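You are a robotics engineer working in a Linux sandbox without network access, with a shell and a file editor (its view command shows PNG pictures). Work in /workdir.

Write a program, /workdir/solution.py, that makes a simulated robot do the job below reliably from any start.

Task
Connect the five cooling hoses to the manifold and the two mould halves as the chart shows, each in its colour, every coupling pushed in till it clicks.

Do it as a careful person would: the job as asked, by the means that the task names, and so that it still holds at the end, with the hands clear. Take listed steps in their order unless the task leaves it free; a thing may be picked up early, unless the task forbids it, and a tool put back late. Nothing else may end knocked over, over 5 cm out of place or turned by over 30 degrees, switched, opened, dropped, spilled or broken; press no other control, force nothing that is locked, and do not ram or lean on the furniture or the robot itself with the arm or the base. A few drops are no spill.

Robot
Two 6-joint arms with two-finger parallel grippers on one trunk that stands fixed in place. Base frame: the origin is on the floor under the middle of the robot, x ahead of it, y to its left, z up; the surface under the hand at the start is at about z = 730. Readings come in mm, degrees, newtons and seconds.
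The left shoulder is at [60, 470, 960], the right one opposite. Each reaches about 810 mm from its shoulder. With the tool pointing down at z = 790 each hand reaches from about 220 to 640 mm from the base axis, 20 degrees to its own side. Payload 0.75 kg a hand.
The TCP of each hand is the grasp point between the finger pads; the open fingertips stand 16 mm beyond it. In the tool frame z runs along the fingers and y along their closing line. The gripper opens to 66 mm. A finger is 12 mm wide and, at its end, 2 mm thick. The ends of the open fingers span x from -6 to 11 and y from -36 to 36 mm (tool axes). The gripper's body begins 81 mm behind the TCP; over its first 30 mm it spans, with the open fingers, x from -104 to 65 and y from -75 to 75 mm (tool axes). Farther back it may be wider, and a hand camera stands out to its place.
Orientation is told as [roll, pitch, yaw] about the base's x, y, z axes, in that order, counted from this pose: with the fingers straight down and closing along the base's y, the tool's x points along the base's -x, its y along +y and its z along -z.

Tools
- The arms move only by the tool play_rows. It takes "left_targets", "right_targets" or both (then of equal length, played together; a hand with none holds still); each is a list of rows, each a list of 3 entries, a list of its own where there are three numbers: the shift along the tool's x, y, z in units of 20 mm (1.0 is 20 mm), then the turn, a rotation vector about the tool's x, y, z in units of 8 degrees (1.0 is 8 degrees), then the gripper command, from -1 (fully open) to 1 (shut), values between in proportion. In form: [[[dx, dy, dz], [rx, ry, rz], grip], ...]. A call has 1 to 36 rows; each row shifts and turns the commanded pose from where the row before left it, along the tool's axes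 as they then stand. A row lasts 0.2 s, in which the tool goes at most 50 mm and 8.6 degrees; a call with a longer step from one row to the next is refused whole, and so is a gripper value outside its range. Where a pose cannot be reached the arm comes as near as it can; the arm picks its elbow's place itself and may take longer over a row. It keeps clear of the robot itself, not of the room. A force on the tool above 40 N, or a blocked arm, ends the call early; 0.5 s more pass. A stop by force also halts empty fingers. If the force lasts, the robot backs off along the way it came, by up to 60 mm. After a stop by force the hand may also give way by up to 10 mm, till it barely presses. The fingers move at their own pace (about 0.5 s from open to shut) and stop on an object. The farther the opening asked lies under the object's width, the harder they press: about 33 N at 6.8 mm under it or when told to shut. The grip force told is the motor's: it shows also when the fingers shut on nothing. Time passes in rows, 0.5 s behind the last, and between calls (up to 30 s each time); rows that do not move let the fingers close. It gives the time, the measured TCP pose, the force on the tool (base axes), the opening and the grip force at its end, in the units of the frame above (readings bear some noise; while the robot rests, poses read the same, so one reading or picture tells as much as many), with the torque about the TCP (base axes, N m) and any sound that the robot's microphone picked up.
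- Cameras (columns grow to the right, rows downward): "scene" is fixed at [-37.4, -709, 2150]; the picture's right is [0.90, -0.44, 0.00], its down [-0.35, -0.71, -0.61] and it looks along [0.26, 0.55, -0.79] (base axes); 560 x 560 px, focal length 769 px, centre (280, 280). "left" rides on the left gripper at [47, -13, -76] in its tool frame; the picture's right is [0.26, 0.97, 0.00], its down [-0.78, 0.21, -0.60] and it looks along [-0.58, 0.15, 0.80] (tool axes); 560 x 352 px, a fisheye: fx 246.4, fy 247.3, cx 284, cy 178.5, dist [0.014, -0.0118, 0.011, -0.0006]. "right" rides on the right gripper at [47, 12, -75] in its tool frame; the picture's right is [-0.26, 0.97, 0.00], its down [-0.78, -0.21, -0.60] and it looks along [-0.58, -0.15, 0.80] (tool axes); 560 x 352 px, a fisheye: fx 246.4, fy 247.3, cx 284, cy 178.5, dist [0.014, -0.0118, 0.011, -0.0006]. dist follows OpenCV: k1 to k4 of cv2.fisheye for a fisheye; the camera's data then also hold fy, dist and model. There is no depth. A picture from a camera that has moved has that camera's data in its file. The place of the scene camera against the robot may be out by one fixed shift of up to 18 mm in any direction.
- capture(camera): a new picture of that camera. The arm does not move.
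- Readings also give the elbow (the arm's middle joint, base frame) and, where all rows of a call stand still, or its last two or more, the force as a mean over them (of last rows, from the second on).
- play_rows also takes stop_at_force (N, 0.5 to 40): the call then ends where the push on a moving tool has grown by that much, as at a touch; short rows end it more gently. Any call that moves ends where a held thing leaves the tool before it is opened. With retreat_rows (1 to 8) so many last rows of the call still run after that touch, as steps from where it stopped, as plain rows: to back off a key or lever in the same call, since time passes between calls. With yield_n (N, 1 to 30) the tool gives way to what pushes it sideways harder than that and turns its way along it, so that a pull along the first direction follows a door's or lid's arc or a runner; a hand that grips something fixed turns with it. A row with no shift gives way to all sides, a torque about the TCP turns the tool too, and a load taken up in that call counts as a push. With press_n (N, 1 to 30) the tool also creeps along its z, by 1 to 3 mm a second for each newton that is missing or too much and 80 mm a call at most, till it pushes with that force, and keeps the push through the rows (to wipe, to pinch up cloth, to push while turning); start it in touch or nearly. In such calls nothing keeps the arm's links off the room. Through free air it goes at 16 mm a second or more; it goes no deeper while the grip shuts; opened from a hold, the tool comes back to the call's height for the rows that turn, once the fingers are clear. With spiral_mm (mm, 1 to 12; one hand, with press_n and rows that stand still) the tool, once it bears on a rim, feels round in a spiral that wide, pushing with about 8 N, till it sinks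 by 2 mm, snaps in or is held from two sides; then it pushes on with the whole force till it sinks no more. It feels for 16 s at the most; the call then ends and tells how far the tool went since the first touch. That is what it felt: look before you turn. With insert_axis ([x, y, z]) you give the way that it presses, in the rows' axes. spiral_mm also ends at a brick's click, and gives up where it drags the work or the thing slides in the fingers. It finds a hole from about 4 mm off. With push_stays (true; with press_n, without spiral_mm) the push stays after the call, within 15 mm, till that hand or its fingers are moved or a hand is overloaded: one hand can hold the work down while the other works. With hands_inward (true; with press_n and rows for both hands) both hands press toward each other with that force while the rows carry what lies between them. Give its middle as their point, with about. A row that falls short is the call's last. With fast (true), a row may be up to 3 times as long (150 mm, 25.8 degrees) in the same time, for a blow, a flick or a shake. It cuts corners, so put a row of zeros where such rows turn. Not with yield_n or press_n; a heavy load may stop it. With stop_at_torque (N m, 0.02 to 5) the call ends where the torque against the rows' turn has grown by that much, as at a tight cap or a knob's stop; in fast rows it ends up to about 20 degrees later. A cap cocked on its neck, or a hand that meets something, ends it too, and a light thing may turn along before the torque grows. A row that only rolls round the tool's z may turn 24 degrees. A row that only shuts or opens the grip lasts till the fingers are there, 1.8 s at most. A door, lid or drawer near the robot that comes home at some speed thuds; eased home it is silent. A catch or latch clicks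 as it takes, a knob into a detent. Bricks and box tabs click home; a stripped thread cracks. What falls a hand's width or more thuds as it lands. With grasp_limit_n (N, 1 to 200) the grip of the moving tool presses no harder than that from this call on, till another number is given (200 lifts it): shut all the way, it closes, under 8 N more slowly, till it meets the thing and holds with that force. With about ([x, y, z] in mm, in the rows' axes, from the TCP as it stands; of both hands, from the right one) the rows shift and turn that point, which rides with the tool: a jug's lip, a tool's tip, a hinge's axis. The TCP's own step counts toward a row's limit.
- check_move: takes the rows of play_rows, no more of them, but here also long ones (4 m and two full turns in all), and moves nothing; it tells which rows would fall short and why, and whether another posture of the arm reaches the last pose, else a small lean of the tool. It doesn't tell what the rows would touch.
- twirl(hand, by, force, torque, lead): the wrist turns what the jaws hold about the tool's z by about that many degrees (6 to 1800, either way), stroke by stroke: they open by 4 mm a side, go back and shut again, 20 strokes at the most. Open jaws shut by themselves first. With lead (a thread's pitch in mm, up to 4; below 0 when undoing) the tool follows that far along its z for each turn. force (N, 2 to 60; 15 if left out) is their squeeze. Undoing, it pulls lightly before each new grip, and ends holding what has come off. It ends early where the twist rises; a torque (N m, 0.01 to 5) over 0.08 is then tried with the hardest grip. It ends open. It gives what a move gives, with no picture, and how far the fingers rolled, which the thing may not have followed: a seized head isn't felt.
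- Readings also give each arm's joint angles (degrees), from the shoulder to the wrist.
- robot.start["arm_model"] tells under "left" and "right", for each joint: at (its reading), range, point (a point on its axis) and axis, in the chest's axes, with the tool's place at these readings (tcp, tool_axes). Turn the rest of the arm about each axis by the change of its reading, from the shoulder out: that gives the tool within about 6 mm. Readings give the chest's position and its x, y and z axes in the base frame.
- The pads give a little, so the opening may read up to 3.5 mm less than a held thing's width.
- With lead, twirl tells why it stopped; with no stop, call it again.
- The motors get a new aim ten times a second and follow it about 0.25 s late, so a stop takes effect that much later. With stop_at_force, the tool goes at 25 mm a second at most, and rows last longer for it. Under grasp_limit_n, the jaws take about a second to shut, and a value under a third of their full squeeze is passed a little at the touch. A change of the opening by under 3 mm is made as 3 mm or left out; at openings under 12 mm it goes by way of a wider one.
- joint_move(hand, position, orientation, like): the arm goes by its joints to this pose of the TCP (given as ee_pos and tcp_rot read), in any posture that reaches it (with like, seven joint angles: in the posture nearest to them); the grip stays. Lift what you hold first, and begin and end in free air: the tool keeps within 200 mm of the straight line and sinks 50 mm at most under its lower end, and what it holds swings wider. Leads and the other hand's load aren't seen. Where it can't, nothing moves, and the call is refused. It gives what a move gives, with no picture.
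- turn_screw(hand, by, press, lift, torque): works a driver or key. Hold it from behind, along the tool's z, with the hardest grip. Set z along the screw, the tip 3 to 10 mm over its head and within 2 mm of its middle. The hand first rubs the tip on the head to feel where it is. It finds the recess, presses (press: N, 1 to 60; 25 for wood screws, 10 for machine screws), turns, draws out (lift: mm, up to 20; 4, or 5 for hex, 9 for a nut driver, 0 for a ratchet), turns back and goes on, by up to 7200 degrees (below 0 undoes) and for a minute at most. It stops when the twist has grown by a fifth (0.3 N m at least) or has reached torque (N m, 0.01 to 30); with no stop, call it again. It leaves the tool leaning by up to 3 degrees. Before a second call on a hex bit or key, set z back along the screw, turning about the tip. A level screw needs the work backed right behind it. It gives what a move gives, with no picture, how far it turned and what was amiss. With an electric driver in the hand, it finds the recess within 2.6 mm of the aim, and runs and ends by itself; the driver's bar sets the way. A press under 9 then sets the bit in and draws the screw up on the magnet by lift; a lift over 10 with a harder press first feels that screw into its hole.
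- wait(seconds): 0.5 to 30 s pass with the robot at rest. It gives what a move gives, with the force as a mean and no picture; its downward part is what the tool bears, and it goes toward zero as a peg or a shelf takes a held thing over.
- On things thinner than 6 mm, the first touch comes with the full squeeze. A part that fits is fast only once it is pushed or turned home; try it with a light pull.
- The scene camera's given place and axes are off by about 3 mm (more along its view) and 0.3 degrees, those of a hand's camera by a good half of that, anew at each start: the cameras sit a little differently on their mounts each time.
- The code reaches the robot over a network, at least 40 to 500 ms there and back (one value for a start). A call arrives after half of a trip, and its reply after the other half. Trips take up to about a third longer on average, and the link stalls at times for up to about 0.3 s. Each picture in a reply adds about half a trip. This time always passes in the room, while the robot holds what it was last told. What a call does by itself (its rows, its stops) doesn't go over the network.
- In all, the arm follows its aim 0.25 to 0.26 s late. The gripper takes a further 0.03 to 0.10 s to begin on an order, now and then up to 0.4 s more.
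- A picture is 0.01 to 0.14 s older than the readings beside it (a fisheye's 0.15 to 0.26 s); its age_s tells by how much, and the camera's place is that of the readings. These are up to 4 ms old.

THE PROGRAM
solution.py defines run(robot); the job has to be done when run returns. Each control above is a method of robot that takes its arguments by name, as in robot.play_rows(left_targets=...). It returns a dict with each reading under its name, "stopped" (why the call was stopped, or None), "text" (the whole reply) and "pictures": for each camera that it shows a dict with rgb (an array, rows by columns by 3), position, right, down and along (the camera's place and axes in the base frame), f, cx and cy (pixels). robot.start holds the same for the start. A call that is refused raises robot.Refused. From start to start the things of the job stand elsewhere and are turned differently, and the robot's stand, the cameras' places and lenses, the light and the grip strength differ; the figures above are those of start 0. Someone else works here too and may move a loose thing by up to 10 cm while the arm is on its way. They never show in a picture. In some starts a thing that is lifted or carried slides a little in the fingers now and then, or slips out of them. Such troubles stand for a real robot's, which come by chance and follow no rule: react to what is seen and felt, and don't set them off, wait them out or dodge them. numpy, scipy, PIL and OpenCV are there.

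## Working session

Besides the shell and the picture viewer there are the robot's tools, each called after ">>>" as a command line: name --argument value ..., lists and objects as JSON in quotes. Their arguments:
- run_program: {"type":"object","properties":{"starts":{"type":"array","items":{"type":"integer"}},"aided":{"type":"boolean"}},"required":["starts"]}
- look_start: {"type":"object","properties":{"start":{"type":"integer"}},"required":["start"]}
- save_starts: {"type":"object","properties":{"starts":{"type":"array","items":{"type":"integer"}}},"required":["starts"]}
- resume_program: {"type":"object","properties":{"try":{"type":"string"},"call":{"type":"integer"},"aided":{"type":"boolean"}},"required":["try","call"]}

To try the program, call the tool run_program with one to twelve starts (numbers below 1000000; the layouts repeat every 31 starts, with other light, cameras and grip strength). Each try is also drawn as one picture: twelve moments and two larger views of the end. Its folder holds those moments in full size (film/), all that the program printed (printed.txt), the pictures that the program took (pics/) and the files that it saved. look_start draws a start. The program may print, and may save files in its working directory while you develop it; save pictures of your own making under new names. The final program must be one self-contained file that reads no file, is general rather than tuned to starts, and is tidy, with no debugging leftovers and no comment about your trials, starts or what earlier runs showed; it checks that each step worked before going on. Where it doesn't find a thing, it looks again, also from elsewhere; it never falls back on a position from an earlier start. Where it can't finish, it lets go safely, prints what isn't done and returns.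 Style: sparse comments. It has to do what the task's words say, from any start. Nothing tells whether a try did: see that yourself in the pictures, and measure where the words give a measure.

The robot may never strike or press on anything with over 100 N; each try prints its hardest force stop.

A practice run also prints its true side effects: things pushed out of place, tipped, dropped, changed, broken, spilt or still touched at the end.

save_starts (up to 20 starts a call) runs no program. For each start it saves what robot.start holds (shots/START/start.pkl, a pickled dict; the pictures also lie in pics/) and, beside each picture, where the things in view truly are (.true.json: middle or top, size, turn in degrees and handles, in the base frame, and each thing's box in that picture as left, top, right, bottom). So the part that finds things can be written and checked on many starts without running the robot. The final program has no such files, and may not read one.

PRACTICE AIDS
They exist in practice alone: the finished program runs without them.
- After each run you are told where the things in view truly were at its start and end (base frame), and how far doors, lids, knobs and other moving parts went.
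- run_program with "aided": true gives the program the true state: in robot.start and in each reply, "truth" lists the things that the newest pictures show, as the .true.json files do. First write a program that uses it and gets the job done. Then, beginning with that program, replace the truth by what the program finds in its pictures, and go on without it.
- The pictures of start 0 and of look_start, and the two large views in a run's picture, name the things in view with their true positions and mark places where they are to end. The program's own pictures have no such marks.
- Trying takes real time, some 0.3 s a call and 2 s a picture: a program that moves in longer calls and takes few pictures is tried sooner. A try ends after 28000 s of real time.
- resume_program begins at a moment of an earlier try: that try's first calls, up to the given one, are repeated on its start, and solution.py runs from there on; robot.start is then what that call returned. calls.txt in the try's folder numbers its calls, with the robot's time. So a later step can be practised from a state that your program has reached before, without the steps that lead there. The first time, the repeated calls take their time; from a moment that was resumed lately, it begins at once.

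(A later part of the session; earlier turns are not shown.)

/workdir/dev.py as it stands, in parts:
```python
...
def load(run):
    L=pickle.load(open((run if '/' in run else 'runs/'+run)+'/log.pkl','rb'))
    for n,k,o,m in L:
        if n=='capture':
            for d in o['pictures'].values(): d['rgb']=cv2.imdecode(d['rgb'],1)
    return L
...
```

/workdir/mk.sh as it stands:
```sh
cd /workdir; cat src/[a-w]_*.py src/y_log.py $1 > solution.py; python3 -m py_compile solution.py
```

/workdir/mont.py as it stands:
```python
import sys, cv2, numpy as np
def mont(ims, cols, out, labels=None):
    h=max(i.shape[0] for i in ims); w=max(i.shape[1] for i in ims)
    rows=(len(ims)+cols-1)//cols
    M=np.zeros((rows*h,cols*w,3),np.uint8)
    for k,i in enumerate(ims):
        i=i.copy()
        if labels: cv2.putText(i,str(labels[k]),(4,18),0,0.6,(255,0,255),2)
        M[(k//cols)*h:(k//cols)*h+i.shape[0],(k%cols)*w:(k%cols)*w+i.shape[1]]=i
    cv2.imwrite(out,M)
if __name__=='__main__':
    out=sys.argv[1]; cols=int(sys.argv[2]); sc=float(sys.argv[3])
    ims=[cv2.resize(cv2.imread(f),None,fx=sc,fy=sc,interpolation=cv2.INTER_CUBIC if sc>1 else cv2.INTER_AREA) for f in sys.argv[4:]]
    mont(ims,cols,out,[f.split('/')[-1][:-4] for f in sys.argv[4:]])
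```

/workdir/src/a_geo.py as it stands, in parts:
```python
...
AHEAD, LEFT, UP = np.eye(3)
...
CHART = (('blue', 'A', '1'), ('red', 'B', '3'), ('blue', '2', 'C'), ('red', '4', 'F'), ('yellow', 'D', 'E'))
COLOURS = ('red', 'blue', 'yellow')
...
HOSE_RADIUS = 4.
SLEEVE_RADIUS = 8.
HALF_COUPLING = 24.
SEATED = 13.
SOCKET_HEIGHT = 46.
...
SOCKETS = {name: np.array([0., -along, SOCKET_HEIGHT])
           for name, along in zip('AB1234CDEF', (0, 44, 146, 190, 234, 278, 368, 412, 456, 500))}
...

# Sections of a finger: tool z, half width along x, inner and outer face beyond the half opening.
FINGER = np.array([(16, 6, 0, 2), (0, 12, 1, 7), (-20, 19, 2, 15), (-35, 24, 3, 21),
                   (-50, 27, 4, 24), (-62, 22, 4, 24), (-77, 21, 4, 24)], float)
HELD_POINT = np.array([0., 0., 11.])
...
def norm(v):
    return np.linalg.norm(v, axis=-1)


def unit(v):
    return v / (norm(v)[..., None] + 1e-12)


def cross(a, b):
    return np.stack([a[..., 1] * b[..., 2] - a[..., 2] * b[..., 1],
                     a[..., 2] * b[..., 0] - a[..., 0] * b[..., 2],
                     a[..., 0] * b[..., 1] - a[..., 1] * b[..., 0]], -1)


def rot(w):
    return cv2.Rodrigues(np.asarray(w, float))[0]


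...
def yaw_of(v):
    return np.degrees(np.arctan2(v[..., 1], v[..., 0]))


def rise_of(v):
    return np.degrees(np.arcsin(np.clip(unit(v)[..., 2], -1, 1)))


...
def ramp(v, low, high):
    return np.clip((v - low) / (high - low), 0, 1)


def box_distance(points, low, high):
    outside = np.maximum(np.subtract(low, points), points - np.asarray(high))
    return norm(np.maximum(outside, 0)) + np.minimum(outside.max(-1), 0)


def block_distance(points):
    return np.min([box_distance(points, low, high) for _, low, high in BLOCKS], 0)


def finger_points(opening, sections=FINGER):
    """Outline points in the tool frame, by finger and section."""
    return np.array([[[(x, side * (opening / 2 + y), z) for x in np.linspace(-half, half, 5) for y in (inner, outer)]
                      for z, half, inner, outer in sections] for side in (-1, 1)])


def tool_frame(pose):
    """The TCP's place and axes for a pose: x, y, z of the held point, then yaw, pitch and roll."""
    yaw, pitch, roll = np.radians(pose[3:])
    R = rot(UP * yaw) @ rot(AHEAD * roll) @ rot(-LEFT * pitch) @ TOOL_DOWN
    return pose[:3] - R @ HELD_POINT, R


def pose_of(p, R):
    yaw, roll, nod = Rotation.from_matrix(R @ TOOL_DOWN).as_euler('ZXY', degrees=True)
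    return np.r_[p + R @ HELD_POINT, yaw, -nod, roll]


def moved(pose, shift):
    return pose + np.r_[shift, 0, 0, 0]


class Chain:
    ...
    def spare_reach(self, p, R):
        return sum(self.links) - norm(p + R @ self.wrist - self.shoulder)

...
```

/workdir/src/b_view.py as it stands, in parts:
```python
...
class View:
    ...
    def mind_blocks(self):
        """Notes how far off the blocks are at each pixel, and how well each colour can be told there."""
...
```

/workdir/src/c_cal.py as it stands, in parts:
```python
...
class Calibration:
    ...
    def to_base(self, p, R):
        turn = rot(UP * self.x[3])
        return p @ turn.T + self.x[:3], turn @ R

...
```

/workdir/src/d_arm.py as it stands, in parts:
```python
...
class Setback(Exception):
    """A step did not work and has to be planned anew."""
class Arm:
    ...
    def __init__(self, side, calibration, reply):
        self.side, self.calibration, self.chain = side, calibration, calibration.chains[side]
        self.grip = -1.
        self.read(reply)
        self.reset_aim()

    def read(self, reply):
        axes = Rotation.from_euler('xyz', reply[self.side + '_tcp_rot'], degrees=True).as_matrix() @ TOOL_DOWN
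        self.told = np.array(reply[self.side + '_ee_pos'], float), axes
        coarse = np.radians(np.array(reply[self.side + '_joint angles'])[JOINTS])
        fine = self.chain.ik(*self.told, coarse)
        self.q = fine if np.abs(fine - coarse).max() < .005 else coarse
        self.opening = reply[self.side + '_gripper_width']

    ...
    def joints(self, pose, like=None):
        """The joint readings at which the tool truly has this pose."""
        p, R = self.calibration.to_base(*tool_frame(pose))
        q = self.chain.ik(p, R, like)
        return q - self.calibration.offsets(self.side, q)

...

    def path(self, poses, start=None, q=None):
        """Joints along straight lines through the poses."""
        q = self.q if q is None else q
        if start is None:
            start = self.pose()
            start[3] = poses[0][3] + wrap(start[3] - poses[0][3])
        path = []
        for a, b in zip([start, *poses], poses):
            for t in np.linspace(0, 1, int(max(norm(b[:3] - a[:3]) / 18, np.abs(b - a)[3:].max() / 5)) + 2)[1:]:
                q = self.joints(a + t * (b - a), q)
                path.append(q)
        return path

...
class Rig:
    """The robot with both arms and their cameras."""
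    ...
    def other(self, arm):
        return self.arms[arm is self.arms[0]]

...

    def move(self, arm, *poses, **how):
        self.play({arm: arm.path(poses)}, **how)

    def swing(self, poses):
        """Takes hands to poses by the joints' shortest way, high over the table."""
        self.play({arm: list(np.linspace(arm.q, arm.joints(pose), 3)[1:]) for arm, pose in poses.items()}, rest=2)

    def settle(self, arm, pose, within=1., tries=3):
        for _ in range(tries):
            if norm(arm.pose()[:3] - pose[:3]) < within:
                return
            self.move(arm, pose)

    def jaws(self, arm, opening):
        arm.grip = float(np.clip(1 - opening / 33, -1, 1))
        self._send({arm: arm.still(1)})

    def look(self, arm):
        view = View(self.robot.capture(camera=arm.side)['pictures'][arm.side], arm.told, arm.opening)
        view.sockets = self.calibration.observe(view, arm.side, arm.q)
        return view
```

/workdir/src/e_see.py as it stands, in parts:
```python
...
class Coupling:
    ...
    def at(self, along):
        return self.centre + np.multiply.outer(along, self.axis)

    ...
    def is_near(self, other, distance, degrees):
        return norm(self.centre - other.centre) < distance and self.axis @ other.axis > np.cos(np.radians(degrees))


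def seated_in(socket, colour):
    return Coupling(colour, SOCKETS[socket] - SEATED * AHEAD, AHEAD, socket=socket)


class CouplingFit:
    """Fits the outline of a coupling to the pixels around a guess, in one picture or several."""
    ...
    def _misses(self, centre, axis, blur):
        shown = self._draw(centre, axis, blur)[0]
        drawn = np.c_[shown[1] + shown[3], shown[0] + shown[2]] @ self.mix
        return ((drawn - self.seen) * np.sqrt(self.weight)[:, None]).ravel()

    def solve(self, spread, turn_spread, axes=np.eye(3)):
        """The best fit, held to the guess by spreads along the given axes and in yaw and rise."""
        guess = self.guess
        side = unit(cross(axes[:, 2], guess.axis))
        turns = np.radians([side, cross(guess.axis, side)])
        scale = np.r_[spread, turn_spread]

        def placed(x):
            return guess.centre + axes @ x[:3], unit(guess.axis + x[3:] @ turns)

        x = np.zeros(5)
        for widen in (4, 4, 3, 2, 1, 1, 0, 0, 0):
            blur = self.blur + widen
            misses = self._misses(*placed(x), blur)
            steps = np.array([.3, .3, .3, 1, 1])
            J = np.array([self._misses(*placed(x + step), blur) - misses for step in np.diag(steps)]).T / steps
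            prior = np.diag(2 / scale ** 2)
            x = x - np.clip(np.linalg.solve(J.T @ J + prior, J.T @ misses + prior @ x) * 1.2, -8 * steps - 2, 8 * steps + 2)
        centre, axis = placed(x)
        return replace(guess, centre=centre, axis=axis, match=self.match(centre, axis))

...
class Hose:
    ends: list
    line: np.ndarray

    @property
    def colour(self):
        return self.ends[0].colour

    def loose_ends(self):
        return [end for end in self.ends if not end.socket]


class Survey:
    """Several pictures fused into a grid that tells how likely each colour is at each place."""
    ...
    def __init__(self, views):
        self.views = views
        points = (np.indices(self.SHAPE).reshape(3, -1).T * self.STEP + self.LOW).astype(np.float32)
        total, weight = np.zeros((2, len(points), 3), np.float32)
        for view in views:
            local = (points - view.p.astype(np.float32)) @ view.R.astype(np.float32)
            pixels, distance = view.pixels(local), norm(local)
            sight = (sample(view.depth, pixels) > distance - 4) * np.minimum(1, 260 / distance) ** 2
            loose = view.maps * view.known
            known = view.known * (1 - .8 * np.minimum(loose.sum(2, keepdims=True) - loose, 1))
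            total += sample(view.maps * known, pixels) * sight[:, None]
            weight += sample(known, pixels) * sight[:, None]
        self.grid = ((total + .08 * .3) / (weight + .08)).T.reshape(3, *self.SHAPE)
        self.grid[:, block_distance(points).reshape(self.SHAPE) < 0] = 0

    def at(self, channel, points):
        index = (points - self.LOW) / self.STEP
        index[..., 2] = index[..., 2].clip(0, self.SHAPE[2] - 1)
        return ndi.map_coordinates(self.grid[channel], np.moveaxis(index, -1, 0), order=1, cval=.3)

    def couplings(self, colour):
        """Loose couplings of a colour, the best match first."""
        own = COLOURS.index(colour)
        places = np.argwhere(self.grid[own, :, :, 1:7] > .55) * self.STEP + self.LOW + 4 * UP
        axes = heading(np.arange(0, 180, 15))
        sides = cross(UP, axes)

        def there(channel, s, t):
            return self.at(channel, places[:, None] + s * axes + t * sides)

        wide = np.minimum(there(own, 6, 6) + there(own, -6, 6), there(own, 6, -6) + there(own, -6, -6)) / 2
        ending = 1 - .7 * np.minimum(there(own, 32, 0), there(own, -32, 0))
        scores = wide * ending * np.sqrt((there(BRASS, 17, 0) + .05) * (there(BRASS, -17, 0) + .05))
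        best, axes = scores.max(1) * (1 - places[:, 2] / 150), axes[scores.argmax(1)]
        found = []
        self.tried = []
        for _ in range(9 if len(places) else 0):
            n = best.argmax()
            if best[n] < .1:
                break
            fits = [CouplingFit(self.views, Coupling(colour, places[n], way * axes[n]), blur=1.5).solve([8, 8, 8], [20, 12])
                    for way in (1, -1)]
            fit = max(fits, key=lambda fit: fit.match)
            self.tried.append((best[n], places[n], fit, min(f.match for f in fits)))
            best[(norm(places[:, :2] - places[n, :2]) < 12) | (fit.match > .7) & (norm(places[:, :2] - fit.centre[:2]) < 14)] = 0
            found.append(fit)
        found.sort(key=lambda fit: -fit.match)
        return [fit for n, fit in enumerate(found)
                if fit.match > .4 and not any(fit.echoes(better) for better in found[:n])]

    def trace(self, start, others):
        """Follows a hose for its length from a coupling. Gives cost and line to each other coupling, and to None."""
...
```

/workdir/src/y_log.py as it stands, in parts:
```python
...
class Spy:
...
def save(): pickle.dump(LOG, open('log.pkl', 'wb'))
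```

```bash
cd /workdir && python3 - <<'E'
s=open('src/e_see.py').read()
s=s.replace('''        for widen in (4, 4, 3, 2, 1, 1, 0, 0, 0):
            blur = self.blur + widen
            misses = self._misses(*placed(x), blur)
            steps = np.array([.3, .3, .3, 1, 1])
            J = np.array([self._misses(*placed(x + step), blur) - misses for step in np.diag(steps)]).T / steps
            prior = np.diag(2 / scale ** 2)
            x = x - np.clip(np.linalg.solve(J.T @ J + prior, J.T @ misses + prior @ x) * 1.2, -8 * steps - 2, 8 * steps + 2)
''','''        for widen in (3, 1.2, 0):
            for _ in range(8):
                misses = self._misses(*placed(x), self.blur + widen)
                J = np.array([self._misses(*placed(x + step), self.blur + widen) - misses for step in np.diag(steps)]).T / steps
                change = np.linalg.solve(J.T @ J + prior, J.T @ misses + prior @ x)
                x = x - np.clip(change, -15 * steps, 15 * steps)
                if np.abs(change / steps).max() < .4 + widen / 2:
                    break
''')
s=s.replace("        scale = np.r_[spread, turn_spread]\n","        prior, steps = np.diag(2 / np.r_[spread, turn_spread] ** 2), np.array([.3, .3, .3, 1, 1])\n")
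s=s.replace("fit.match > .4 and not","fit.match > .5 and not")
s=s.replace("""        for _ in range(9 if len(places) else 0):
            n = best.argmax()
            if best[n] < .1:
                break
""","""        for _ in range(8 if len(places) else 0):
            n = best.argmax()
            if best[n] < .12:
                break
""")
s=s.replace('''    ends: list
    line: np.ndarray
''','''    """A hose's line runs from its first end to its second, which is missing where it is not seen."""
    ends: list
    line: np.ndarray
    sure: bool = True
''')
s+='''
    def hoses(self, colour, plugged, earlier):
        """The hoses of a colour: the pairing of couplings that their lines and the earlier hoses bear out best."""
        hoses, ends, count = [], [], 0
        for _, *sockets in (link for link in CHART if link[0] == colour):
            seated = [seated_in(socket, colour) for socket in sockets if socket in plugged]
            if len(seated) == 2:
                hoses.append(Hose(seated, self.trace(seated[0], seated[1:])[seated[1]][1]))
            else:
                ends, count = ends + seated, count + 1
        if not count:
            return hoses
        ends += self.couplings(colour)[:2 * count + 1 - len(ends)]
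        traces = {end: self.trace(end, [other for other in ends if other is not end]) for end in ends}
        before = [end for hose in earlier for end in hose.loose_ends() if end.colour == colour]
        unmoved = {end for end in ends if any(end.is_near(old, 10, 20) for old in before)}
        costs = {Hose([end], traces[end][None][1]): traces[end][None][0] + 8 for end in ends}
        for a, b in combinations(ends, 2):
            if not b.socket:
                there, back = traces[a][b], traces[b][a]
                hose = Hose([a, b], there[1] if there[0] < back[0] else back[1][::-1])
                costs[hose] = min(there[0], back[0]) - 6 * ({a, b} <= unmoved)
        options = []
        for choice in (choice for n in range(count + 1) for choice in combinations(costs, n)):
            used = [end for hose in choice for end in hose.ends]
            if len(set(used)) == len(used):
                unused = sum(500 if end.socket else 30 * end.match for end in ends if end not in used)
                options.append((sum(map(costs.get, choice)) + unused + 30 * (count - len(choice)), choice))
        options.sort(key=lambda option: option[0])
        self.margins[colour] = [round(o[0]) for o in options[:3]]
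        for hose in options[0][1]:
            hose.sure = all(hose in choice for cost, choice in options if cost < options[0][0] + 5)
        return hoses + list(options[0][1])
'''
s=s.replace("        self.views = views\n","        self.views = views\n        self.margins = {}\n")
open('src/e_see.py','w').write(s)
E
cat > src/f_plan.py <<'E'
# ---------------------------------------------------------------- planning grasps

def box_points(low, high, spacing=16):
    return np.array(list(product(*[np.linspace(a, b, int((b - a) / spacing) + 2) for a, b in zip(low, high)])))


FINE_FINGER = np.array([np.interp(np.arange(-16, 78, 6), -FINGER[:, 0], column) for column in FINGER.T]).T
HAND_BODY = np.vstack([box_points((-24, -75, -79), (24, 75, -78)), box_points((-33, -75, -101), (33, 75, -100)),
                       box_points((42, -30, -95), (66, 30, -65)), box_points((-104, -35, -91), (-60, 35, -90))])


def hand_points(opening):
    return np.vstack([finger_points(opening, FINE_FINGER)[:, :, [0, 1, 4, 5, 8, 9]].reshape(-1, 3), HAND_BODY])


def room_clearance(arm, pose, points):
    """How far the hand's points keep from all that is fixed, less a margin that grows toward the wrist."""
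    p, R = tool_frame(pose)
    places = points @ R.T + p
    distances = [block_distance(places), box_distance(arm.calibration.to_base(places, R)[0], *ROBOT_STAND)]
    distances += [box_distance(places, *box) for box in KEEP_OUT]
    return (np.min(distances, 0) - .05 * norm(points - HELD_POINT)).min()


def feasible(arm, poses, opening):
    """Whether the hand can follow the poses without a limit, a wrist flip or a knock."""
    q = arm.joints(poses[0])
    path = np.array([q] + arm.path(poses[1:], poses[0], q))
    if not all(map(arm.chain.within_limits, path)) or np.abs(np.diff(path, axis=0)).max() > np.radians(30):
        return False
    points = hand_points(opening)
    return all(arm.spare_reach(pose) > 10 and room_clearance(arm, pose, points) > 1
               for a, b in zip(poses, poses[1:]) for pose in np.linspace(a, b, 4))


def backed_off(pose, distance):
    return moved(pose, -distance * tool_frame(pose)[1][:, 2])


def at_height(pose, height):
    return np.r_[pose[:2], height, pose[3:]]


def hose_balls(hoses, held=None, around=None):
    """Middles and radii of balls that fill the hoses, but for the stretch of one that is to be grasped."""
    balls = [np.zeros((0, 4))]
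    for hose in hoses:
        line = ndi.zoom(hose.line, (3, 1), order=1)
        own = [np.c_[line, np.full(len(line), HOSE_RADIUS)]]
        own += [np.c_[end.at(np.arange(-20, 21, 5)), [5, 5, 7, 8, 8, 8, 7, 4, 4]] for end in hose.ends]
        own = np.vstack(own)
        balls.append(own[norm(own[:, :3] - around) > 40] if hose is held else own)
    return np.vstack(balls)


def ball_clearance(pose, opening, balls):
    """How far the balls keep from the space that the finger ends sweep."""
    p, R = tool_frame(pose)
    x, y, z = ((balls[:, :3] - p) @ R).T
    outside = np.c_[np.abs(x) - 6 - .3 * np.clip(16 - z, 0, 40), np.abs(y) - opening / 2 - 2, z - 16]
    return np.min(norm(np.maximum(outside, 0)) + np.minimum(outside.max(1), 0) - balls[:, 3], initial=30)


@dataclass(eq=False)
class Grasp:
    """A way to take a coupling or, with no coupling given, a stretch of hose."""
    arm: Arm
    middle: np.ndarray
    axis: np.ndarray
    pitch: float
    roll: float
    opening: float
    coupling: Coupling = None
    cost: float = 0.
    turns: int = 0

    @property
    def radius(self):
        return SLEEVE_RADIUS if self.coupling else HOSE_RADIUS

    def pose(self):
        """The pose in which the shut fingers just reach what the thing lies on."""
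        pose = np.r_[self.middle, yaw_of(self.axis) + 360 * self.turns, self.pitch + rise_of(self.axis), self.roll]
        p, R = tool_frame(pose)
        lowest = (finger_points(2 * self.radius, FINGER[:1]) @ R[2] + p[2]).min()
        floor = self.middle[2] - self.radius
        return backed_off(pose, ((floor if floor > 5 else 0) - lowest) / -R[2, 2])

    def way_in(self):
        pose = self.pose()
        return [at_height(backed_off(pose, 55), TRAVEL_HEIGHT), backed_off(pose, 55), pose]

    def way_out(self, height=CARRY_HEIGHT):
        pose = self.pose()
        lifted = backed_off(pose, 30)
        return [lifted, np.r_[min(lifted[0], -85), lifted[1], max(height, lifted[2]), pose[3], self.pitch, 0]]

    def moved_to(self, coupling):
        way = np.sign(self.axis @ self.coupling.axis)
        grasp = replace(self, middle=coupling.at((self.middle - self.coupling.centre) @ self.coupling.axis),
                        axis=way * coupling.axis, coupling=coupling)
        return grasp.turned_near(self.pose()[3])

    def turned_near(self, yaw):
        return replace(self, turns=round((yaw - yaw_of(self.axis)) / 360))


def rated_grasps(arms, middle, axis, coupling, balls, pitches, rolls, failures):
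    """Grasps at one place that keep clear of the room and the other hoses, each with a cost."""
    balls = balls[norm(balls[:, :3] - middle) < 80]
    for pitch, roll in product(pitches, rolls):
        grasp = Grasp(arms[0], middle, axis, pitch, roll, 0, coupling)
        pose, rated = grasp.pose(), []
        for play in (7, 4.5, 2.5):
            opening = 2 * (grasp.radius + play)
            hoses = ball_clearance(pose, opening, balls)
            room = room_clearance(arms[0], pose, hand_points(opening)) if hoses > -2 else 0
            if room > 1:
                rated.append((8 / play + 6 * ramp(hoses, 5, -2) ** 2 + 4 * ramp(room, 7, 1) ** 2, opening))
        for arm in arms if rated else ():
            cost, opening = min(rated)
            cost += (roll / 11) ** 2 + 3 * ramp(arm.spare_reach(pose), 70, 10)
            cost += sum(2 + 2 * (old.arm is arm) + (old.roll == roll) for old in failures if norm(old.middle - middle) < 20)
            if arm.spare_reach(pose) > 10:
                yield replace(grasp, arm=arm, opening=opening, cost=cost)


def plugging_roll(arm, socket, pitch):
    """The roll about the socket's axis that keeps the wrist well bent."""
    def awkwardness(roll):
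        bends = [arm.joints(np.r_[SOCKETS[socket] - back * AHEAD, 0, pitch, roll])[4] for back in (15, 50)]
        return ramp(np.degrees(np.abs(bends).min()), 20, 0) + abs(roll) / 60
    return min((0, 10, -10, 18, -18), key=awkwardness)


def way_to_socket(grasp, socket):
    """Poses from the grasp to the socket. The hand turns early, so that the hose bows away from the mould."""
    lifted, high = grasp.way_out()
    front = np.r_[SOCKETS[socket] + [-70, 0, CARRY_HEIGHT - SOCKET_HEIGHT], 0, grasp.pitch,
                  plugging_roll(grasp.arm, socket, grasp.pitch)]
    midway = high + (front - high) * [.4, .4, .4, .65, .4, .4]
    return [lifted, high, midway, front, np.r_[SOCKETS[socket] - 17 * AHEAD, front[3:]]]


def plan_plugging(arms, hoses, hose, end, socket, failures):
    """The best grasp with which a coupling can be carried into a socket, or None."""
    balls = hose_balls(hoses, hose, end.centre)
    first = hose.ends[0].socket
    usual_yaw = 70 * np.sign(SOCKETS[socket][1] - SOCKETS[first][1]) if first else 0
    grasps = []
    for along in (-4, -8, 0):
        for grasp in rated_grasps(arms, end.at(along), end.axis, end, balls, (20, 27), (0, 7, -7, 14, -14, 20, -20), failures):
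            spare = grasp.arm.spare_reach(np.r_[SOCKETS[socket] - 17 * AHEAD, 0, grasp.pitch, 0])
            grasp.cost += abs(along + 4) / 3 + (grasp.pitch - 20) / 7 + 4 * ramp(spare, 110, 20)
            if spare > 20 and grasp.cost < 16:
                grasps.append(grasp.turned_near(usual_yaw))
    for grasp in sorted(grasps, key=lambda grasp: grasp.cost)[:40]:
        if feasible(grasp.arm, grasp.way_in() + way_to_socket(grasp, socket), 16):
            return grasp
    return None
E
python3 - <<'E'
s=open('/workdir/src/a_geo.py').read()
s=s.replace('''
# Sections of a finger''','''KEEP_OUT = (((-300, -1000, 0), (300, -685, 55)), ((135, -700, 0), (300, 100, 400)))
ROBOT_STAND = (-500, -1000, 0), (175, 1000, 838)
TRAVEL_HEIGHT = 175.
CARRY_HEIGHT = 85.

# Sections of a finger''')
open('/workdir/src/a_geo.py','w').write(s)
E
cat > src/g_act.py <<'E'
# ---------------------------------------------------------------- handling a coupling

def pick(rig, grasp):
    """Looks at the thing from close by, lowers the fingers round it and shuts them. Gives the grasp as made."""
    arm = grasp.arm
    above, hover, _ = grasp.way_in()
    arm.grip = 1 - grasp.opening / 33
    rig.swing({arm: above, rig.other(arm): PARKED[rig.other(arm).side]})
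    rig.move(arm, hover, rest=2)
    for distance in (24, 24) if grasp.coupling else ():
        guess = grasp.coupling
        if guess.centre[2] < 15:
            guess = replace(guess, centre=np.r_[guess.centre[:2], SLEEVE_RADIUS])
        seen = CouplingFit([rig.look(arm).mind_blocks()], guess).solve([5, 5, 2], [8, 4])
        pr('hover', seen.centre, seen.centre - grasp.coupling.centre, '%.0f %.0f m %.2f' % (yaw_of(seen.axis), rise_of(seen.axis), seen.match))
        if seen.match < .4 or not seen.is_near(grasp.coupling, 14, 20):
            raise Setback('the coupling is not where it was')
        grasp = grasp.moved_to(seen)
        rig.move(arm, backed_off(grasp.pose(), distance), rest=2)
    pose = grasp.pose()
    rig.settle(arm, backed_off(pose, 22))
    for distance, allowed in ((8, 4.5), (-2, 6.5 + abs(grasp.roll) / 8)):
        goal = backed_off(pose, distance)
        rig.move(arm, goal, free=False, pace=5)
        pr('down', (arm.pose() - goal), STATE['reply'][arm.side + '_contact_force'])
        if arm.pose()[2] > goal[2] + allowed:
            raise Setback('the fingers came down on something')
    rig.jaws(arm, 0 if grasp.coupling else 4)
    pr('shut', arm.opening, arm.pose() - pose)
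    if not -3.6 < arm.opening - 2 * grasp.radius < 1:
        raise Setback('the fingers did not shut on it')
    return grasp


class Plugging:
    """Brings the coupling in a hand into a socket by sight and pushes it home."""
    NUDGES = ((0, 0), (0, 0), (0, 2.5), (0, -2.5), (2.5, 0), (-2.5, 0), (0, 4.5), (0, -4.5))

    def __init__(self, rig, grasp, socket):
        self.rig, self.arm, self.socket, self.grasp = rig, grasp.arm, socket, grasp
        self.way = way_to_socket(grasp, socket)
        p, R = tool_frame(grasp.pose())
        self.held = replace(grasp.coupling, centre=(grasp.coupling.centre - p) @ R, axis=grasp.coupling.axis @ R)
        self.tip_error = np.zeros(3)

    def tip(self):
        p, R = tool_frame(self.arm.pose())
        return p + R @ (self.held.at(HALF_COUPLING) + self.tip_error) - SOCKETS[self.socket]

    def pose_for(self, *tip):
        """The hand's pose with the coupling along the socket's axis and its tip so far from the mouth."""
        R = tool_frame(self.way[-1])[1]
        R = rot(cross(R @ self.held.axis, AHEAD)) @ R
        return pose_of(SOCKETS[self.socket] + tip - R @ (self.held.at(HALF_COUPLING) + self.tip_error), R)

    def look(self):
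        """Sees how the coupling sits in the fingers. Tells whether the socket was seen too."""
        if self.arm.opening < 11:
            raise Setback('the coupling slipped out')
        view = self.rig.look(self.arm).mind_blocks()
        p, R = view.tool
        guess = replace(self.held, centre=p + R @ self.held.centre, axis=R @ self.held.axis)
        seen = CouplingFit([view], guess, blur=.6, between_fingers=True).solve([4, 1.5, 1.5], [2, 3], R)
        self.held = replace(seen, centre=(seen.centre - p) @ R, axis=seen.axis @ R)
        pr('held', self.held.centre, 'tip', self.held.at(24), 'ang', np.degrees([np.arcsin(self.held.axis[1]), np.arcsin(self.held.axis[2])]), 'm %.2f' % seen.match, view.sockets, 'now', self.tip())
        if seen.match < .2:
            raise Setback('the coupling is not seen in the fingers')
        return self.socket in view.sockets

    def line_up(self):
        for n, tip in enumerate(((-24, 0, -4), (-16, 0, -7), (-24, 0, -9), (-30, 5, -2), (-20, -5, -8))):
            self.rig.move(self.arm, self.pose_for(*tip), rest=2)
            if self.look() and n:
                break
        else:
            raise Setback('the socket is not seen')
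        seated = self.pose_for(HALF_COUPLING - SEATED, 0, 0)
        if room_clearance(self.arm, seated, hand_points(15)) < 0:
            raise Setback('the coupling sits too deep in the fingers')

    def push(self, across):
        """Pushes by steps till the coupling clicks. Tells whether it found the mouth."""
        rig, arm = self.rig, self.arm
        rig.move(arm, self.pose_for(-8, *across))
        for depth in (-6, -4.5, -3.5):
            rig.move(arm, self.pose_for(depth, *across))
            pr('near', self.tip())
            if depth > -6 and norm(self.tip()[1:] - across) < .7:
                break
        rig.clicked = False
        rig.move(arm, self.pose_for(3, *across), free=False, pace=2)
        pr('touch', self.tip(), STATE['reply'][arm.side + '_contact_force'])
        for force in (3, 6, 10, 14, 18, 22, 26, 30, 33):
            rig.move(arm, self.pose_for(self.tip()[0] + 1, *across), free=False, force=force * AHEAD)
            pr('push', force, self.tip(), STATE['reply'][arm.side + '_contact_force'])
            if rig.clicked or force >= 14 and self.tip()[0] < 4:
                break
        return self.tip()[0] >= 4 or rig.clicked

    def holds(self):
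        """Eases the push and tries the coupling with a light pull."""
        pose = self.pose_for(*self.tip())
        self.rig.move(self.arm, pose, free=False)
        depth = self.tip()[0]
        self.rig.move(self.arm, moved(pose, -AHEAD), free=False, force=-4 * AHEAD)
        pulled = self.tip()[0]
        pr('pull', depth, self.tip(), STATE['reply'][self.arm.side + '_contact_force'])
        self.rig.move(self.arm, self.arm.pose(), free=False)
        return pulled > depth - 2.5 and (self.rig.clicked or pulled > 9)

    def run(self):
        self.rig.move(self.arm, *self.way[:-1], pace=12)
        for across in self.NUDGES:
            self.line_up()
            if self.push(across):
                if self.holds():
                    return
            else:
                # The tip met the face, which tells how far from the camera it truly is.
                sight = unit(self.held.at(HALF_COUPLING) - self.arm.camera)
                self.tip_error -= sight * np.clip(self.tip()[0] - 1, -4, 4) / (tool_frame(self.arm.pose())[1] @ sight)[0]
            self.rig.move(self.arm, self.pose_for(-10, 0, 0), pace=4)
        raise Setback('the coupling does not go in')


def let_go(rig, arm, opening=27):
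    """Opens the fingers and draws the hand up out of the hoses."""
    rig.jaws(arm, max(opening, arm.opening))
    clear = backed_off(arm.pose(), 45)
    rig.move(arm, clear, at_height(clear, max(clear[2], TRAVEL_HEIGHT)), pace=14)
E
python3 - <<'E'
s=open('/workdir/src/d_arm.py').read()
s=s.replace("def path(self, poses, start=None, q=None):","def path(self, poses, start=None, q=None, pace=18):").replace("norm(b[:3] - a[:3]) / 18","norm(b[:3] - a[:3]) / pace")
s=s.replace('''    def move(self, arm, *poses, **how):
        self.play({arm: arm.path(poses)}, **how)''','''    def move(self, arm, *poses, pace=18, **how):
        self.play({arm: arm.path(poses, pace=pace)}, **how)''')
s=s.replace("        view.sockets = self","        arm.camera = view.mount[0]\n        view.sockets = self")
s=s.replace("        self.grip = -1.\n","        self.grip, self.camera = -1., None\n")
open('/workdir/src/d_arm.py','w').write(s)
s=open('/workdir/src/a_geo.py').read()
s=s.replace('''
# Sections of a finger''','''
# Poses of the left and the right hand: x, y, z, yaw, pitch, roll.
PARKED = {'left': np.array([-220, 110, 215, 0, 0, 0.]), 'right': np.array([-220, -690, 215, 0, 0, 0.])}
SURVEY_STOPS = np.array([[(-237, -125, 185, -20, 10, 10), (-238, -470, 185, 32, 27, 0)],
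                         [(-96, -20, 185, -5, -25, -15), (-236, -378, 185, 0, 27, 5)],
                         [(-60, -105, 185, -10, 0, -18), (-95, -475, 185, -5, -25, 20)],
                         [(-238, -190, 185, -20, 20, 0), (-104, -570, 185, 20, -26, 0)]], float)

# Sections of a finger''')
open('/workdir/src/a_geo.py','w').write(s)
E
cat > src/h_job.py <<'E'
# ---------------------------------------------------------------- the job

class Job:
    def __init__(self, robot):
        self.rig = Rig(robot)
        self.plugged = set()
        self.hoses = []
        self.failures = []

    def find_mould(self):
        """Looks for the manifold's rings from several places, then shows the sockets to both hands."""
        rig = self.rig
        left, right = rig.arms
        for x, y, pitch in ((350, 220, 5), (300, 100, 5), (400, 320, 5), (280, 200, 25), (420, 120, 20), (300, 380, 20), (400, 20, 10)):
            rig.swing({left: np.array([x, y, 210, 0, pitch, 0.]), right: np.array([330, -300, 210, 0, 5, 0.])})
            rig.look(left)
            if rig.calibration.found:
                break
        else:
            raise Setback('the mould is not found')
        self.tour(SURVEY_STOPS[::-1])

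    def tour(self, stops):
        views = []
        for arm in self.rig.arms:
            arm.grip = -1.
        for stop in stops:
            self.rig.swing(dict(zip(self.rig.arms, stop)))
            views += [self.rig.look(arm) for arm in self.rig.arms]
        return views

    def survey(self):
        survey = Survey([view.mind_blocks() for view in self.tour(SURVEY_STOPS)])
        self.hoses = [hose for colour in COLOURS for hose in survey.hoses(colour, self.plugged, self.hoses)]
        return survey

    def sockets_for(self, hose):
        """Each loose end of a hose with its socket, in the order that keeps the hose drawn out."""
        links = [sockets for colour, *sockets in CHART if colour == hose.colour]
        first = hose.ends[0].socket
        if first:
            return [(end, next(b if a == first else a for a, b in links if first in (a, b))) for end in hose.loose_ends()]
        links = [sockets for sockets in links if not self.plugged & set(sockets)]
        mates = [other for other in self.hoses if other.colour == hose.colour and other is not hose and not other.ends[0].socket]
        sockets = links[-any(other.line[:, 1].mean() > hose.line[:, 1].mean() for other in mates)]
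        ends = sorted(hose.ends, key=lambda end: -end.centre[1])
        return sorted(zip(ends, sockets), key=lambda pair: -max(norm(end.centre - SOCKETS[pair[1]]) for end in ends if end is not pair[0]))

    def next_plugging(self):
        begun = [hose for hose in self.hoses if hose.ends[0].socket and len(hose.ends) - len(hose.loose_ends()) == 1]
        options = []
        for hose in begun or self.hoses:
            if len(hose.ends) == 2 and hose.loose_ends() and (hose.sure or not begun):
                pairs = self.sockets_for(hose)
                grasps = [plan_plugging(self.rig.arms, self.hoses, hose, *pair, self.failures) for pair in pairs]
                pr('  option', hose.colour, [(p[1], g and (g.arm.side, round(g.cost, 1))) for p, g in zip(pairs, grasps)])
                for n, grasp in enumerate(grasps):
                    if grasp:
                        cost = grasp.cost + 4 * n + 3 * (None in grasps) + 3 * (not hose.sure) - hose.line[:, 0].mean() / 40
                        options.append((cost, grasp, pairs[n][1]))
        return min(options, key=lambda option: option[0])[1:] if options else None

    def plug(self, grasp, socket):
        self.failures.append(grasp)
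        Plugging(self.rig, pick(self.rig, grasp), socket).run()
        self.failures.pop()
        self.plugged.add(socket)
        let_go(self.rig, grasp.arm)
E
cat > src/z_t1.py <<'E'
def run(robot):
    job = Job(Spy(robot)); rig = STATE['rig'] = job.rig
    try:
        job.find_mould()
        for n in range(4):
            STATE['tag'] = 'survey%d' % n
            t = time.process_time(); sv = job.survey(); pr('survey', sv.margins, time.process_time() - t)
            for h in job.hoses: pr('  ', h.colour, h.sure, *['%s %.0f m%.2f' % (e.socket or e.centre, yaw_of(e.axis), e.match) for e in h.ends])
            t = time.process_time(); plan = job.next_plugging()
            if not plan: break
            g, s = plan; pr('PLUG', g.coupling.colour, s, g.arm.side, g.pose(), g.opening, time.process_time() - t)
            STATE['tag'] = 'plug%d' % n
            job.plug(g, s)
    except Exception: pr(traceback.format_exc())
    finally: save()
E
sh mk.sh src/z_t1.py
cat > t1.py <<'E'
exec(open('dev.py').read())
def pr(*a): print(*a)
for r in ('011_start0','011_start7','011_start22'):
    cal,V=views(r)
    L=load(r)
    class Rb: start=L[0][2]
    job=Job(Rb); job.rig.calibration=cal
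    for a in job.rig.arms: a.calibration=cal
    t=time.time()
    sv=Survey([v.mind_blocks() for v in V if v.tag=='survey1'])
    job.hoses=[h for c in COLOURS for h in sv.hoses(c,set(),[])]
    print(sv.margins,time.time()-t)
    for h in job.hoses: pr('  ', h.colour, h.sure, *['%s %.0f m%.2f' % (e.socket or e.centre, yaw_of(e.axis), e.match) for e in h.ends])
    t=time.time(); g,s=job.next_plugging(); pr('PLUG', g.coupling.colour, s, g.arm.side, g.pose(), g.opening,time.time()-t)
E
python3 t1.py
```

```text
{'red': [33, 62, 69], 'blue': [14, 51, 52], 'yellow': [19, 43, 59]} 11.28261947631836
   red True [ -80.7 -376.9   11.4] -87 m1.06
   red True [-144.3 -333.7   10.9] -98 m1.06 [-32.2 115.9   8.5] 65 m0.95
   blue True [-192.9  -18.4   10.3] 88 m1.06 [-198.5 -483.2   12. ] -91 m1.06
   blue True [-222.5 -372.6   11.6] -91 m1.05 [-217.2   91.7   10.4] 89 m0.99
   yellow True [-156.1  -62.5   10. ] 115 m1.07 [ -36.9 -333.2   10. ] -67 m1.06
  option red [('3', ('left', np.float64(1.1))), ('B', ('left', np.float64(2.8)))]
  option blue [('C', ('right', np.float64(6.0))), ('2', ('left', np.float64(1.8)))]
  option blue [('A', ('left', np.float64(1.1))), ('1', ('left', np.float64(3.7)))]
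  option yellow [('E', None), ('D', None)]
PLUG red 3 left [-143.9 -331.2    6.8  -98.1   20.9    0. ] 30.0 1.2485616207122803
{'red': [23, 57, 61], 'blue': [21, 53, 54], 'yellow': [9, 47, 48]} 11.029223918914795
   red True [-34.8 -14.9  10.9] 89 m1.06 [ -33.9 -481.     9.7] -86 m0.89
   red True [-117.4   -2.9   11.1] 87 m1.06 [-134.2 -468.1   12.7] -93 m1.06
   blue True [-226.   -17.6   11.1] 90 m1.05 [-219.  -482.     9.4] -89 m0.78
   blue True [-187.3   16.3   11.3] 90 m1.05 [-178.4 -447.8    9.1] -88 m0.80
   yellow True [-83.8 -73.7  11.2] 88 m1.06 [ -93.4 -371.9   13.9] -93 m1.06
  option red [('F', ('right', np.float64(4.0))), ('4', ('left', np.float64(5.3)))]
  option red [('B', ('left', np.float64(1.1))), ('3', ('left', np.float64(3.3)))]
  option blue [('C', ('left', np.float64(5.9))), ('2', ('left', np.float64(1.1)))]
  option blue [('A', ('left', np.float64(1.1))), ('1', ('left', np.float64(1.7)))]
  option yellow [('E', None), ('D', None)]
PLUG red B left [-117.5   -5.3    6.8   87.3   20.8    0. ] 30.0 1.589235782623291
{'red': [14, 52, 53], 'blue': [14, 49, 49], 'yellow': [13, 62]} 13.414273262023926
   red True [ -99.7 -554.1    9.7] -92 m1.06 [-32.8 -93.8   9.5] 81 m1.06
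   red True [-67.   23.5   8.2] 79 m1.06 [-134.  -438.6    7.8] -98 m1.06
   blue True [-163.4 -572.2    8.6] -90 m1.06 [-166.5 -104.9   11.1] 90 m0.98
   blue True [-224.5 -354.6    9.2] -100 m1.05 [-144.   103.5    9.1] 79 m0.92
   yellow True [ -77.  -120.3   10.1] 93 m1.06
  option red [('F', ('right', np.float64(1.2))), ('4', ('left', np.float64(4.5)))]
  option red [('B', ('left', np.float64(1.5))), ('3', ('left', np.float64(2.2)))]
  option blue [('2', ('left', np.float64(6.5))), ('C', ('right', np.float64(5.9)))]
  option blue [('A', ('left', np.float64(1.1))), ('1', ('left', np.float64(1.1)))]
PLUG red F right [ -99.6 -551.2    6.8  -92.2   20.2    0. ] 30.0 2.1072771549224854
```

```bash
cd /workdir && cat > t2.py <<'E'
exec(open('dev.py').read())
def pr(*a): print(*a)
L=load('011_start7')
class Rb: start=L[0][2]
job=Job(Rb); cal=job.rig.calibration
print(cal.chains['left'].links,cal.chains['left'].wrist,cal.chains['right'].shoulder, np.degrees(cal.chains['left'].limits))
for X in (463,513,563):
  for Y in (372,422):
    cal.x[:2]=X,Y
    for a in job.rig.arms:
        print(X,Y,a.side[0],' '.join('%s:%4d/%3d'%(s,a.spare_reach(np.r_[SOCKETS[s]-17*AHEAD,0,20,0]),np.degrees(a.joints(np.r_[SOCKETS[s]-17*AHEAD,0,20,0])[4])) for s in SOCKETS))
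for X,Y in ((463,372),(563,422)):
  cal.x[:2]=X,Y
  for a in job.rig.arms:
    for yaw in (90,-90):
      for x in (-60,-220):
        print(X,Y,a.side[0],yaw,x,[int(a.spare_reach(np.r_[x,y,8,yaw,20,0])) for y in range(100,-701,-100)])
for r in ('011_start0','011_start7','011_start22'): print(views(r,20)[0].x[:4])
E
python3 t2.py
```

```text
(np.float64(305.90433145021007), np.float64(299.9991499987958)) [  -0.1   -0.  -199.7] [  60.2 -470.1  960.1] [[-171. -100.    6. -171. -101. -171.]
 [ 171.   66.  174.  171.  122.  171.]]
463 372 l A: 276/ 16 B: 261/ 19 1: 208/ 28 2: 179/ 33 3: 148/ 38 4: 116/ 44 C:  43/ 59 D:   6/ 72 E: -30/ 76 F: -69/ 76
463 372 r A:-292/ 78 B:-251/ 78 1:-157/ 77 2:-117/ 77 3: -78/ 76 4: -39/ 76 C:  37/ 61 D:  73/ 52 E: 108/ 45 F: 141/ 39
463 422 l A: 288/ 13 B: 278/ 16 1: 236/ 24 2: 211/ 28 3: 183/ 32 4: 153/ 37 C:  84/ 50 D:  48/ 57 E:  12/ 69 F: -25/ 75
463 422 r A:-339/ 78 B:-298/ 78 1:-203/ 77 2:-163/ 77 3:-123/ 77 4: -83/ 76 C:  -5/ 75 D:  32/ 62 E:  68/ 53 F: 103/ 46
513 372 l A: 228/ 21 B: 215/ 23 1: 167/ 32 2: 141/ 37 3: 113/ 42 4:  82/ 48 C:  14/ 66 D: -20/ 74 E: -56/ 74 F: -94/ 75
513 372 r A:-311/ 77 B:-271/ 77 1:-179/ 76 2:-140/ 75 3:-102/ 75 4: -65/ 74 C:   8/ 70 D:  42/ 57 E:  75/ 49 F: 106/ 43
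513 422 l A: 238/ 19 B: 230/ 20 1: 193/ 27 2: 170/ 31 3: 145/ 36 4: 117/ 41 C:  53/ 54 D:  19/ 65 E: -15/ 74 F: -51/ 74
513 422 r A:-357/ 77 B:-317/ 77 1:-224/ 76 2:-184/ 76 3:-146/ 76 4:-108/ 75 C: -32/ 74 D:   3/ 73 E:  37/ 59 F:  70/ 50
563 372 l A: 180/ 26 B: 168/ 29 1: 125/ 37 2: 101/ 42 3:  75/ 47 4:  46/ 54 C: -17/ 72 D: -50/ 73 E: -85/ 73 F:-121/ 74
563 372 r A:-332/ 76 B:-293/ 76 1:-204/ 75 2:-166/ 74 3:-129/ 74 4: -93/ 73 C: -23/ 72 D:   8/ 68 E:  39/ 56 F:  68/ 49
563 422 l A: 189/ 25 B: 181/ 26 1: 148/ 33 2: 128/ 36 3: 104/ 41 4:  78/ 46 C:  19/ 63 D: -12/ 72 E: -46/ 73 F: -80/ 73
563 422 r A:-377/ 77 B:-337/ 76 1:-247/ 75 2:-209/ 75 3:-171/ 75 4:-134/ 74 C: -62/ 73 D: -28/ 72 E:   4/ 70 F:  35/ 57
463 372 l 90 -60 [255, 222, 168, 101, 23, -59, -146, -237, -329]
463 372 l 90 -220 [408, 355, 279, 192, 101, 6, -88, -185, -283]
463 372 l -90 -60 [254, 261, 239, 194, 132, 58, -22, -108, -197]
463 372 l -90 -220 [407, 419, 382, 314, 231, 141, 48, -46, -143]
463 372 r 90 -60 [-329, -237, -147, -59, 23, 100, 168, 222, 255]
463 372 r 90 -220 [-283, -186, -89, 6, 100, 192, 278, 354, 408]
463 372 r -90 -60 [-464, -370, -277, -186, -97, -12, 67, 140, 201]
463 372 r -90 -220 [-424, -326, -228, -131, -35, 59, 152, 241, 323]
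563 422 l 90 -60 [161, 146, 110, 59, -4, -77, -156, -239, -326]
563 422 l 90 -220 [321, 297, 246, 178, 99, 13, -75, -167, -261]
563 422 l -90 -60 [145, 161, 156, 128, 83, 24, -44, -120, -202]
563 422 l -90 -220 [296, 321, 312, 271, 210, 134, 51, -36, -127]
563 422 r 90 -60 [-415, -326, -239, -156, -77, -5, 58, 110, 146]
563 422 r 90 -220 [-357, -261, -168, -76, 13, 98, 178, 246, 297]
563 422 r -90 -60 [-546, -455, -365, -277, -192, -111, -36, 32, 89]
563 422 r -90 -220 [-495, -399, -303, -209, -116, -25, 61, 144, 218]
[508.6 371.8 729.4   0. ]
[516.3 366.6 730.   -0. ]
[503.3 374.3 729.6   0. ]
```

```bash
cd /workdir && python3 - <<'E'
s=open('src/f_plan.py').read()
a=s.index("def plugging_roll"); b=s.index("def way_to_socket")
s=s[:a]+'''def plugging_pose(arm, socket, pitch):
    """The pose at a socket, rolled about its axis to spare the arm's reach and keep the wrist bent, and its cost."""
    def strain(pose):
        bend = np.degrees(abs(arm.joints(moved(pose, -30 * AHEAD))[4]))
        return 8 * ramp(arm.spare_reach(pose), 120, 10) ** 2 + 3 * ramp(bend, 20, 0) + (pose[5] / 25) ** 2
    pose = min((np.r_[SOCKETS[socket] - 17 * AHEAD, 0, pitch, roll] for roll in range(-32, 33, 8)), key=strain)
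    return pose, strain(pose)


'''+s[b:]
s=s.replace('''    front = np.r_[SOCKETS[socket] + [-70, 0, CARRY_HEIGHT - SOCKET_HEIGHT], 0, grasp.pitch,
                  plugging_roll(grasp.arm, socket, grasp.pitch)]
''','''    seated = plugging_pose(grasp.arm, socket, grasp.pitch)[0]
    front = at_height(moved(seated, -55 * AHEAD), CARRY_HEIGHT)
''').replace("front, np.r_[SOCKETS[socket] - 17 * AHEAD, front[3:]]]","front, seated]")
a=s.index("    grasps = []\n    for along"); b=s.index("    for grasp in sorted(grasps")
s=s[:a]+'''    pitches, grasps = (20, 26, 33), []
    strains = {(arm, pitch): plugging_pose(arm, socket, pitch) for arm in arms for pitch in pitches}
    able = [arm for arm in arms if arm.spare_reach(strains[arm, pitches[-1]][0]) > 15]
    for along in (-4, -8, 0):
        for grasp in rated_grasps(able, end.at(along), end.axis, end, balls, pitches, (0, 7, -7, 14, -14, 20, -20), failures):
            grasp.cost += abs(along + 4) / 3 + (grasp.pitch - 20) / 5 + strains[grasp.arm, grasp.pitch][1]
            if grasp.cost < 18:
                grasps.append(grasp.turned_near(usual_yaw))
'''+s[b:]
s=s.replace("for pitch, roll in product(pitches, rolls):","for pitch, roll in product(pitches, rolls) if arms else ():")
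open('src/f_plan.py','w').write(s)
s=open('src/h_job.py').read()
s=s.replace("round(g.cost, 1)","round(float(g.cost), 1)")
open('src/h_job.py','w').write(s)
E
python3 t1.py | grep -E "option|PLUG"; sh mk.sh src/z_t1.py
```

```text
  option red [('3', ('left', 1.2)), ('B', ('left', 2.8))]
  option blue [('C', ('right', 3.7)), ('2', ('left', 1.8))]
  option blue [('A', ('left', 1.2)), ('1', ('left', 3.7))]
  option yellow [('E', ('left', 10.0)), ('D', ('left', 5.0))]
PLUG red 3 left [-143.9 -331.2    6.8  -98.1   20.9    0. ] 30.0 3.09317684173584
  option red [('F', ('right', 4.0)), ('4', ('left', 4.4))]
  option red [('B', ('left', 1.1)), ('3', ('left', 3.3))]
  option blue [('C', ('right', 3.7)), ('2', ('left', 1.1))]
  option blue [('A', ('left', 1.1)), ('1', ('left', 1.7))]
  option yellow [('E', ('left', 8.5)), ('D', ('left', 5.3))]
PLUG red B left [-117.5   -5.3    6.8   87.3   20.8    0. ] 30.0 3.839677333831787
  option red [('F', ('right', 1.2)), ('4', ('left', 3.7))]
  option red [('B', ('left', 1.6)), ('3', ('left', 2.2))]
  option blue [('2', ('left', 6.5)), ('C', ('right', 3.6))]
  option blue [('A', ('left', 1.2)), ('1', ('left', 1.1))]
PLUG red F right [ -99.6 -551.2    6.8  -92.2   20.2    0. ] 30.0 1.928880214691162
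```

>>> run_program --starts '[7,1]' --aided true

```text
start 7: the program ran to its end; ended at 206 s after 128 calls; force stops 1, the hardest at 40 N; side effects: ch blue1 a is still touched; picture: runs/013_start7/film.png
truly, at the start (base frame, mm): blue hose middle [284.0, 123.0, 734.0]; blue hose coupling middle [283.0, 357.0, 738.0], turned -179.0 degrees; blue hose coupling middle [289.0, -111.0, 738.0], turned 1.0 degrees; blue hose middle [324.0, 157.0, 734.0]; blue hose coupling middle [322.0, 391.0, 738.0], turned -179.0 degrees; blue hose coupling middle [329.0, -77.0, 738.0], turned 1.0 degrees; red hose middle [474.0, 124.0, 735.0]; red hose coupling middle [476.0, 358.0, 738.0], turned 180.0 degrees; red hose coupling middle [475.0, -110.0, 738.0], turned 0.0 degrees; red hose middle [383.0, 136.0, 735.0]; red hose coupling middle [393.0, 370.0, 738.0], turned 178.0 degrees; red hose coupling middle [377.0, -97.0, 738.0], turned -2.0 degrees; yellow hose middle [423.0, 150.0, 735.0]; yellow hose coupling middle [426.0, 299.0, 738.0], turned -2.0 degrees; yellow hose coupling middle [419.0, 1.0, 738.0], turned 179.0 degrees; green riser block middle [320.0, -345.0, 755.0], turned -90.0 degrees
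truly, at the end (base frame, mm): blue hose middle [284.0, 123.0, 734.0]; blue hose coupling middle [283.0, 357.0, 738.0], turned -179.0 degrees; blue hose coupling middle [289.0, -111.0, 738.0], turned 1.0 degrees; blue hose middle [323.0, 157.0, 734.0]; blue hose coupling middle [320.0, 391.0, 738.0], turned -178.0 degrees; blue hose coupling middle [328.0, -77.0, 738.0], turned 1.0 degrees; red hose middle [474.0, 124.0, 735.0]; red hose coupling middle [476.0, 358.0, 738.0], turned 180.0 degrees; red hose coupling middle [475.0, -110.0, 738.0], turned 0.0 degrees; red hose middle [380.0, 229.0, 758.0]; red hose coupling middle [497.0, 328.0, 775.0], turned 89.0 degrees; red hose coupling middle [497.0, 138.0, 775.0], turned -89.0 degrees; yellow hose middle [423.0, 150.0, 735.0]; yellow hose coupling middle [426.0, 299.0, 738.0], turned -2.0 degrees; yellow hose coupling middle [419.0, 1.0, 738.0], turned 179.0 degrees; green riser block middle [320.0, -345.0, 755.0], turned -90.0 degrees

start 1: the program ran to its end; ended at 450 s after 251 calls; force stops 0; side effects: none; picture: runs/013_start1/film.png
truly, at the start (base frame, mm): blue hose middle [290.0, 245.0, 734.0]; blue hose coupling middle [299.0, 479.0, 738.0], turned 178.0 degrees; blue hose coupling middle [284.0, 11.0, 738.0], turned -2.0 degrees; blue hose middle [341.0, 71.0, 734.0]; blue hose coupling middle [330.0, 305.0, 738.0], turned -177.0 degrees; blue hose coupling middle [355.0, -162.0, 738.0], turned 3.0 degrees; red hose middle [350.0, 243.0, 735.0]; red hose coupling middle [344.0, 477.0, 738.0], turned -178.0 degrees; red hose coupling middle [358.0, 9.0, 738.0], turned 2.0 degrees; red hose middle [398.0, 151.0, 735.0]; red hose coupling middle [403.0, 385.0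, 738.0], turned 179.0 degrees; red hose coupling middle [395.0, -83.0, 738.0], turned -1.0 degrees; yellow hose middle [462.0, 104.0, 735.0]; yellow hose coupling middle [450.0, 253.0, 738.0], turned 5.0 degrees; yellow hose coupling middle [475.0, -44.0, 738.0], turned -174.0 degrees; green riser block middle [320.0, -295.0, 755.0], turned -90.0 degrees
truly, at the end (base frame, mm): blue hose middle [370.0, 343.0, 759.0]; blue hose coupling middle [491.0, 422.0, 774.0], turned 82.0 degrees; blue hose coupling middle [489.0, 274.0, 774.0], turned 103.0 degrees; blue hose middle [336.0, 71.0, 735.0]; blue hose coupling middle [328.0, 305.0, 738.0], turned 180.0 degrees; blue hose coupling middle [354.0, -162.0, 738.0], turned 3.0 degrees; red hose middle [376.0, 278.0, 759.0]; red hose coupling middle [490.0, 377.0, 774.0], turned 83.0 degrees; red hose coupling middle [497.0, 188.0, 775.0], turned 89.0 degrees; red hose middle [398.0, 151.0, 735.0]; red hose coupling middle [403.0, 385.0, 738.0], turned 179.0 degrees; red hose coupling middle [395.0, -83.0, 738.0], turned -1.0 degrees; yellow hose middle [462.0, 104.0, 735.0]; yellow hose coupling middle [450.0, 253.0, 738.0], turned 5.0 degrees; yellow hose coupling middle [475.0, -44.0, 738.0], turned -174.0 degrees; green riser block middle [320.0, -295.0, 755.0], turned -90.0 degrees
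```

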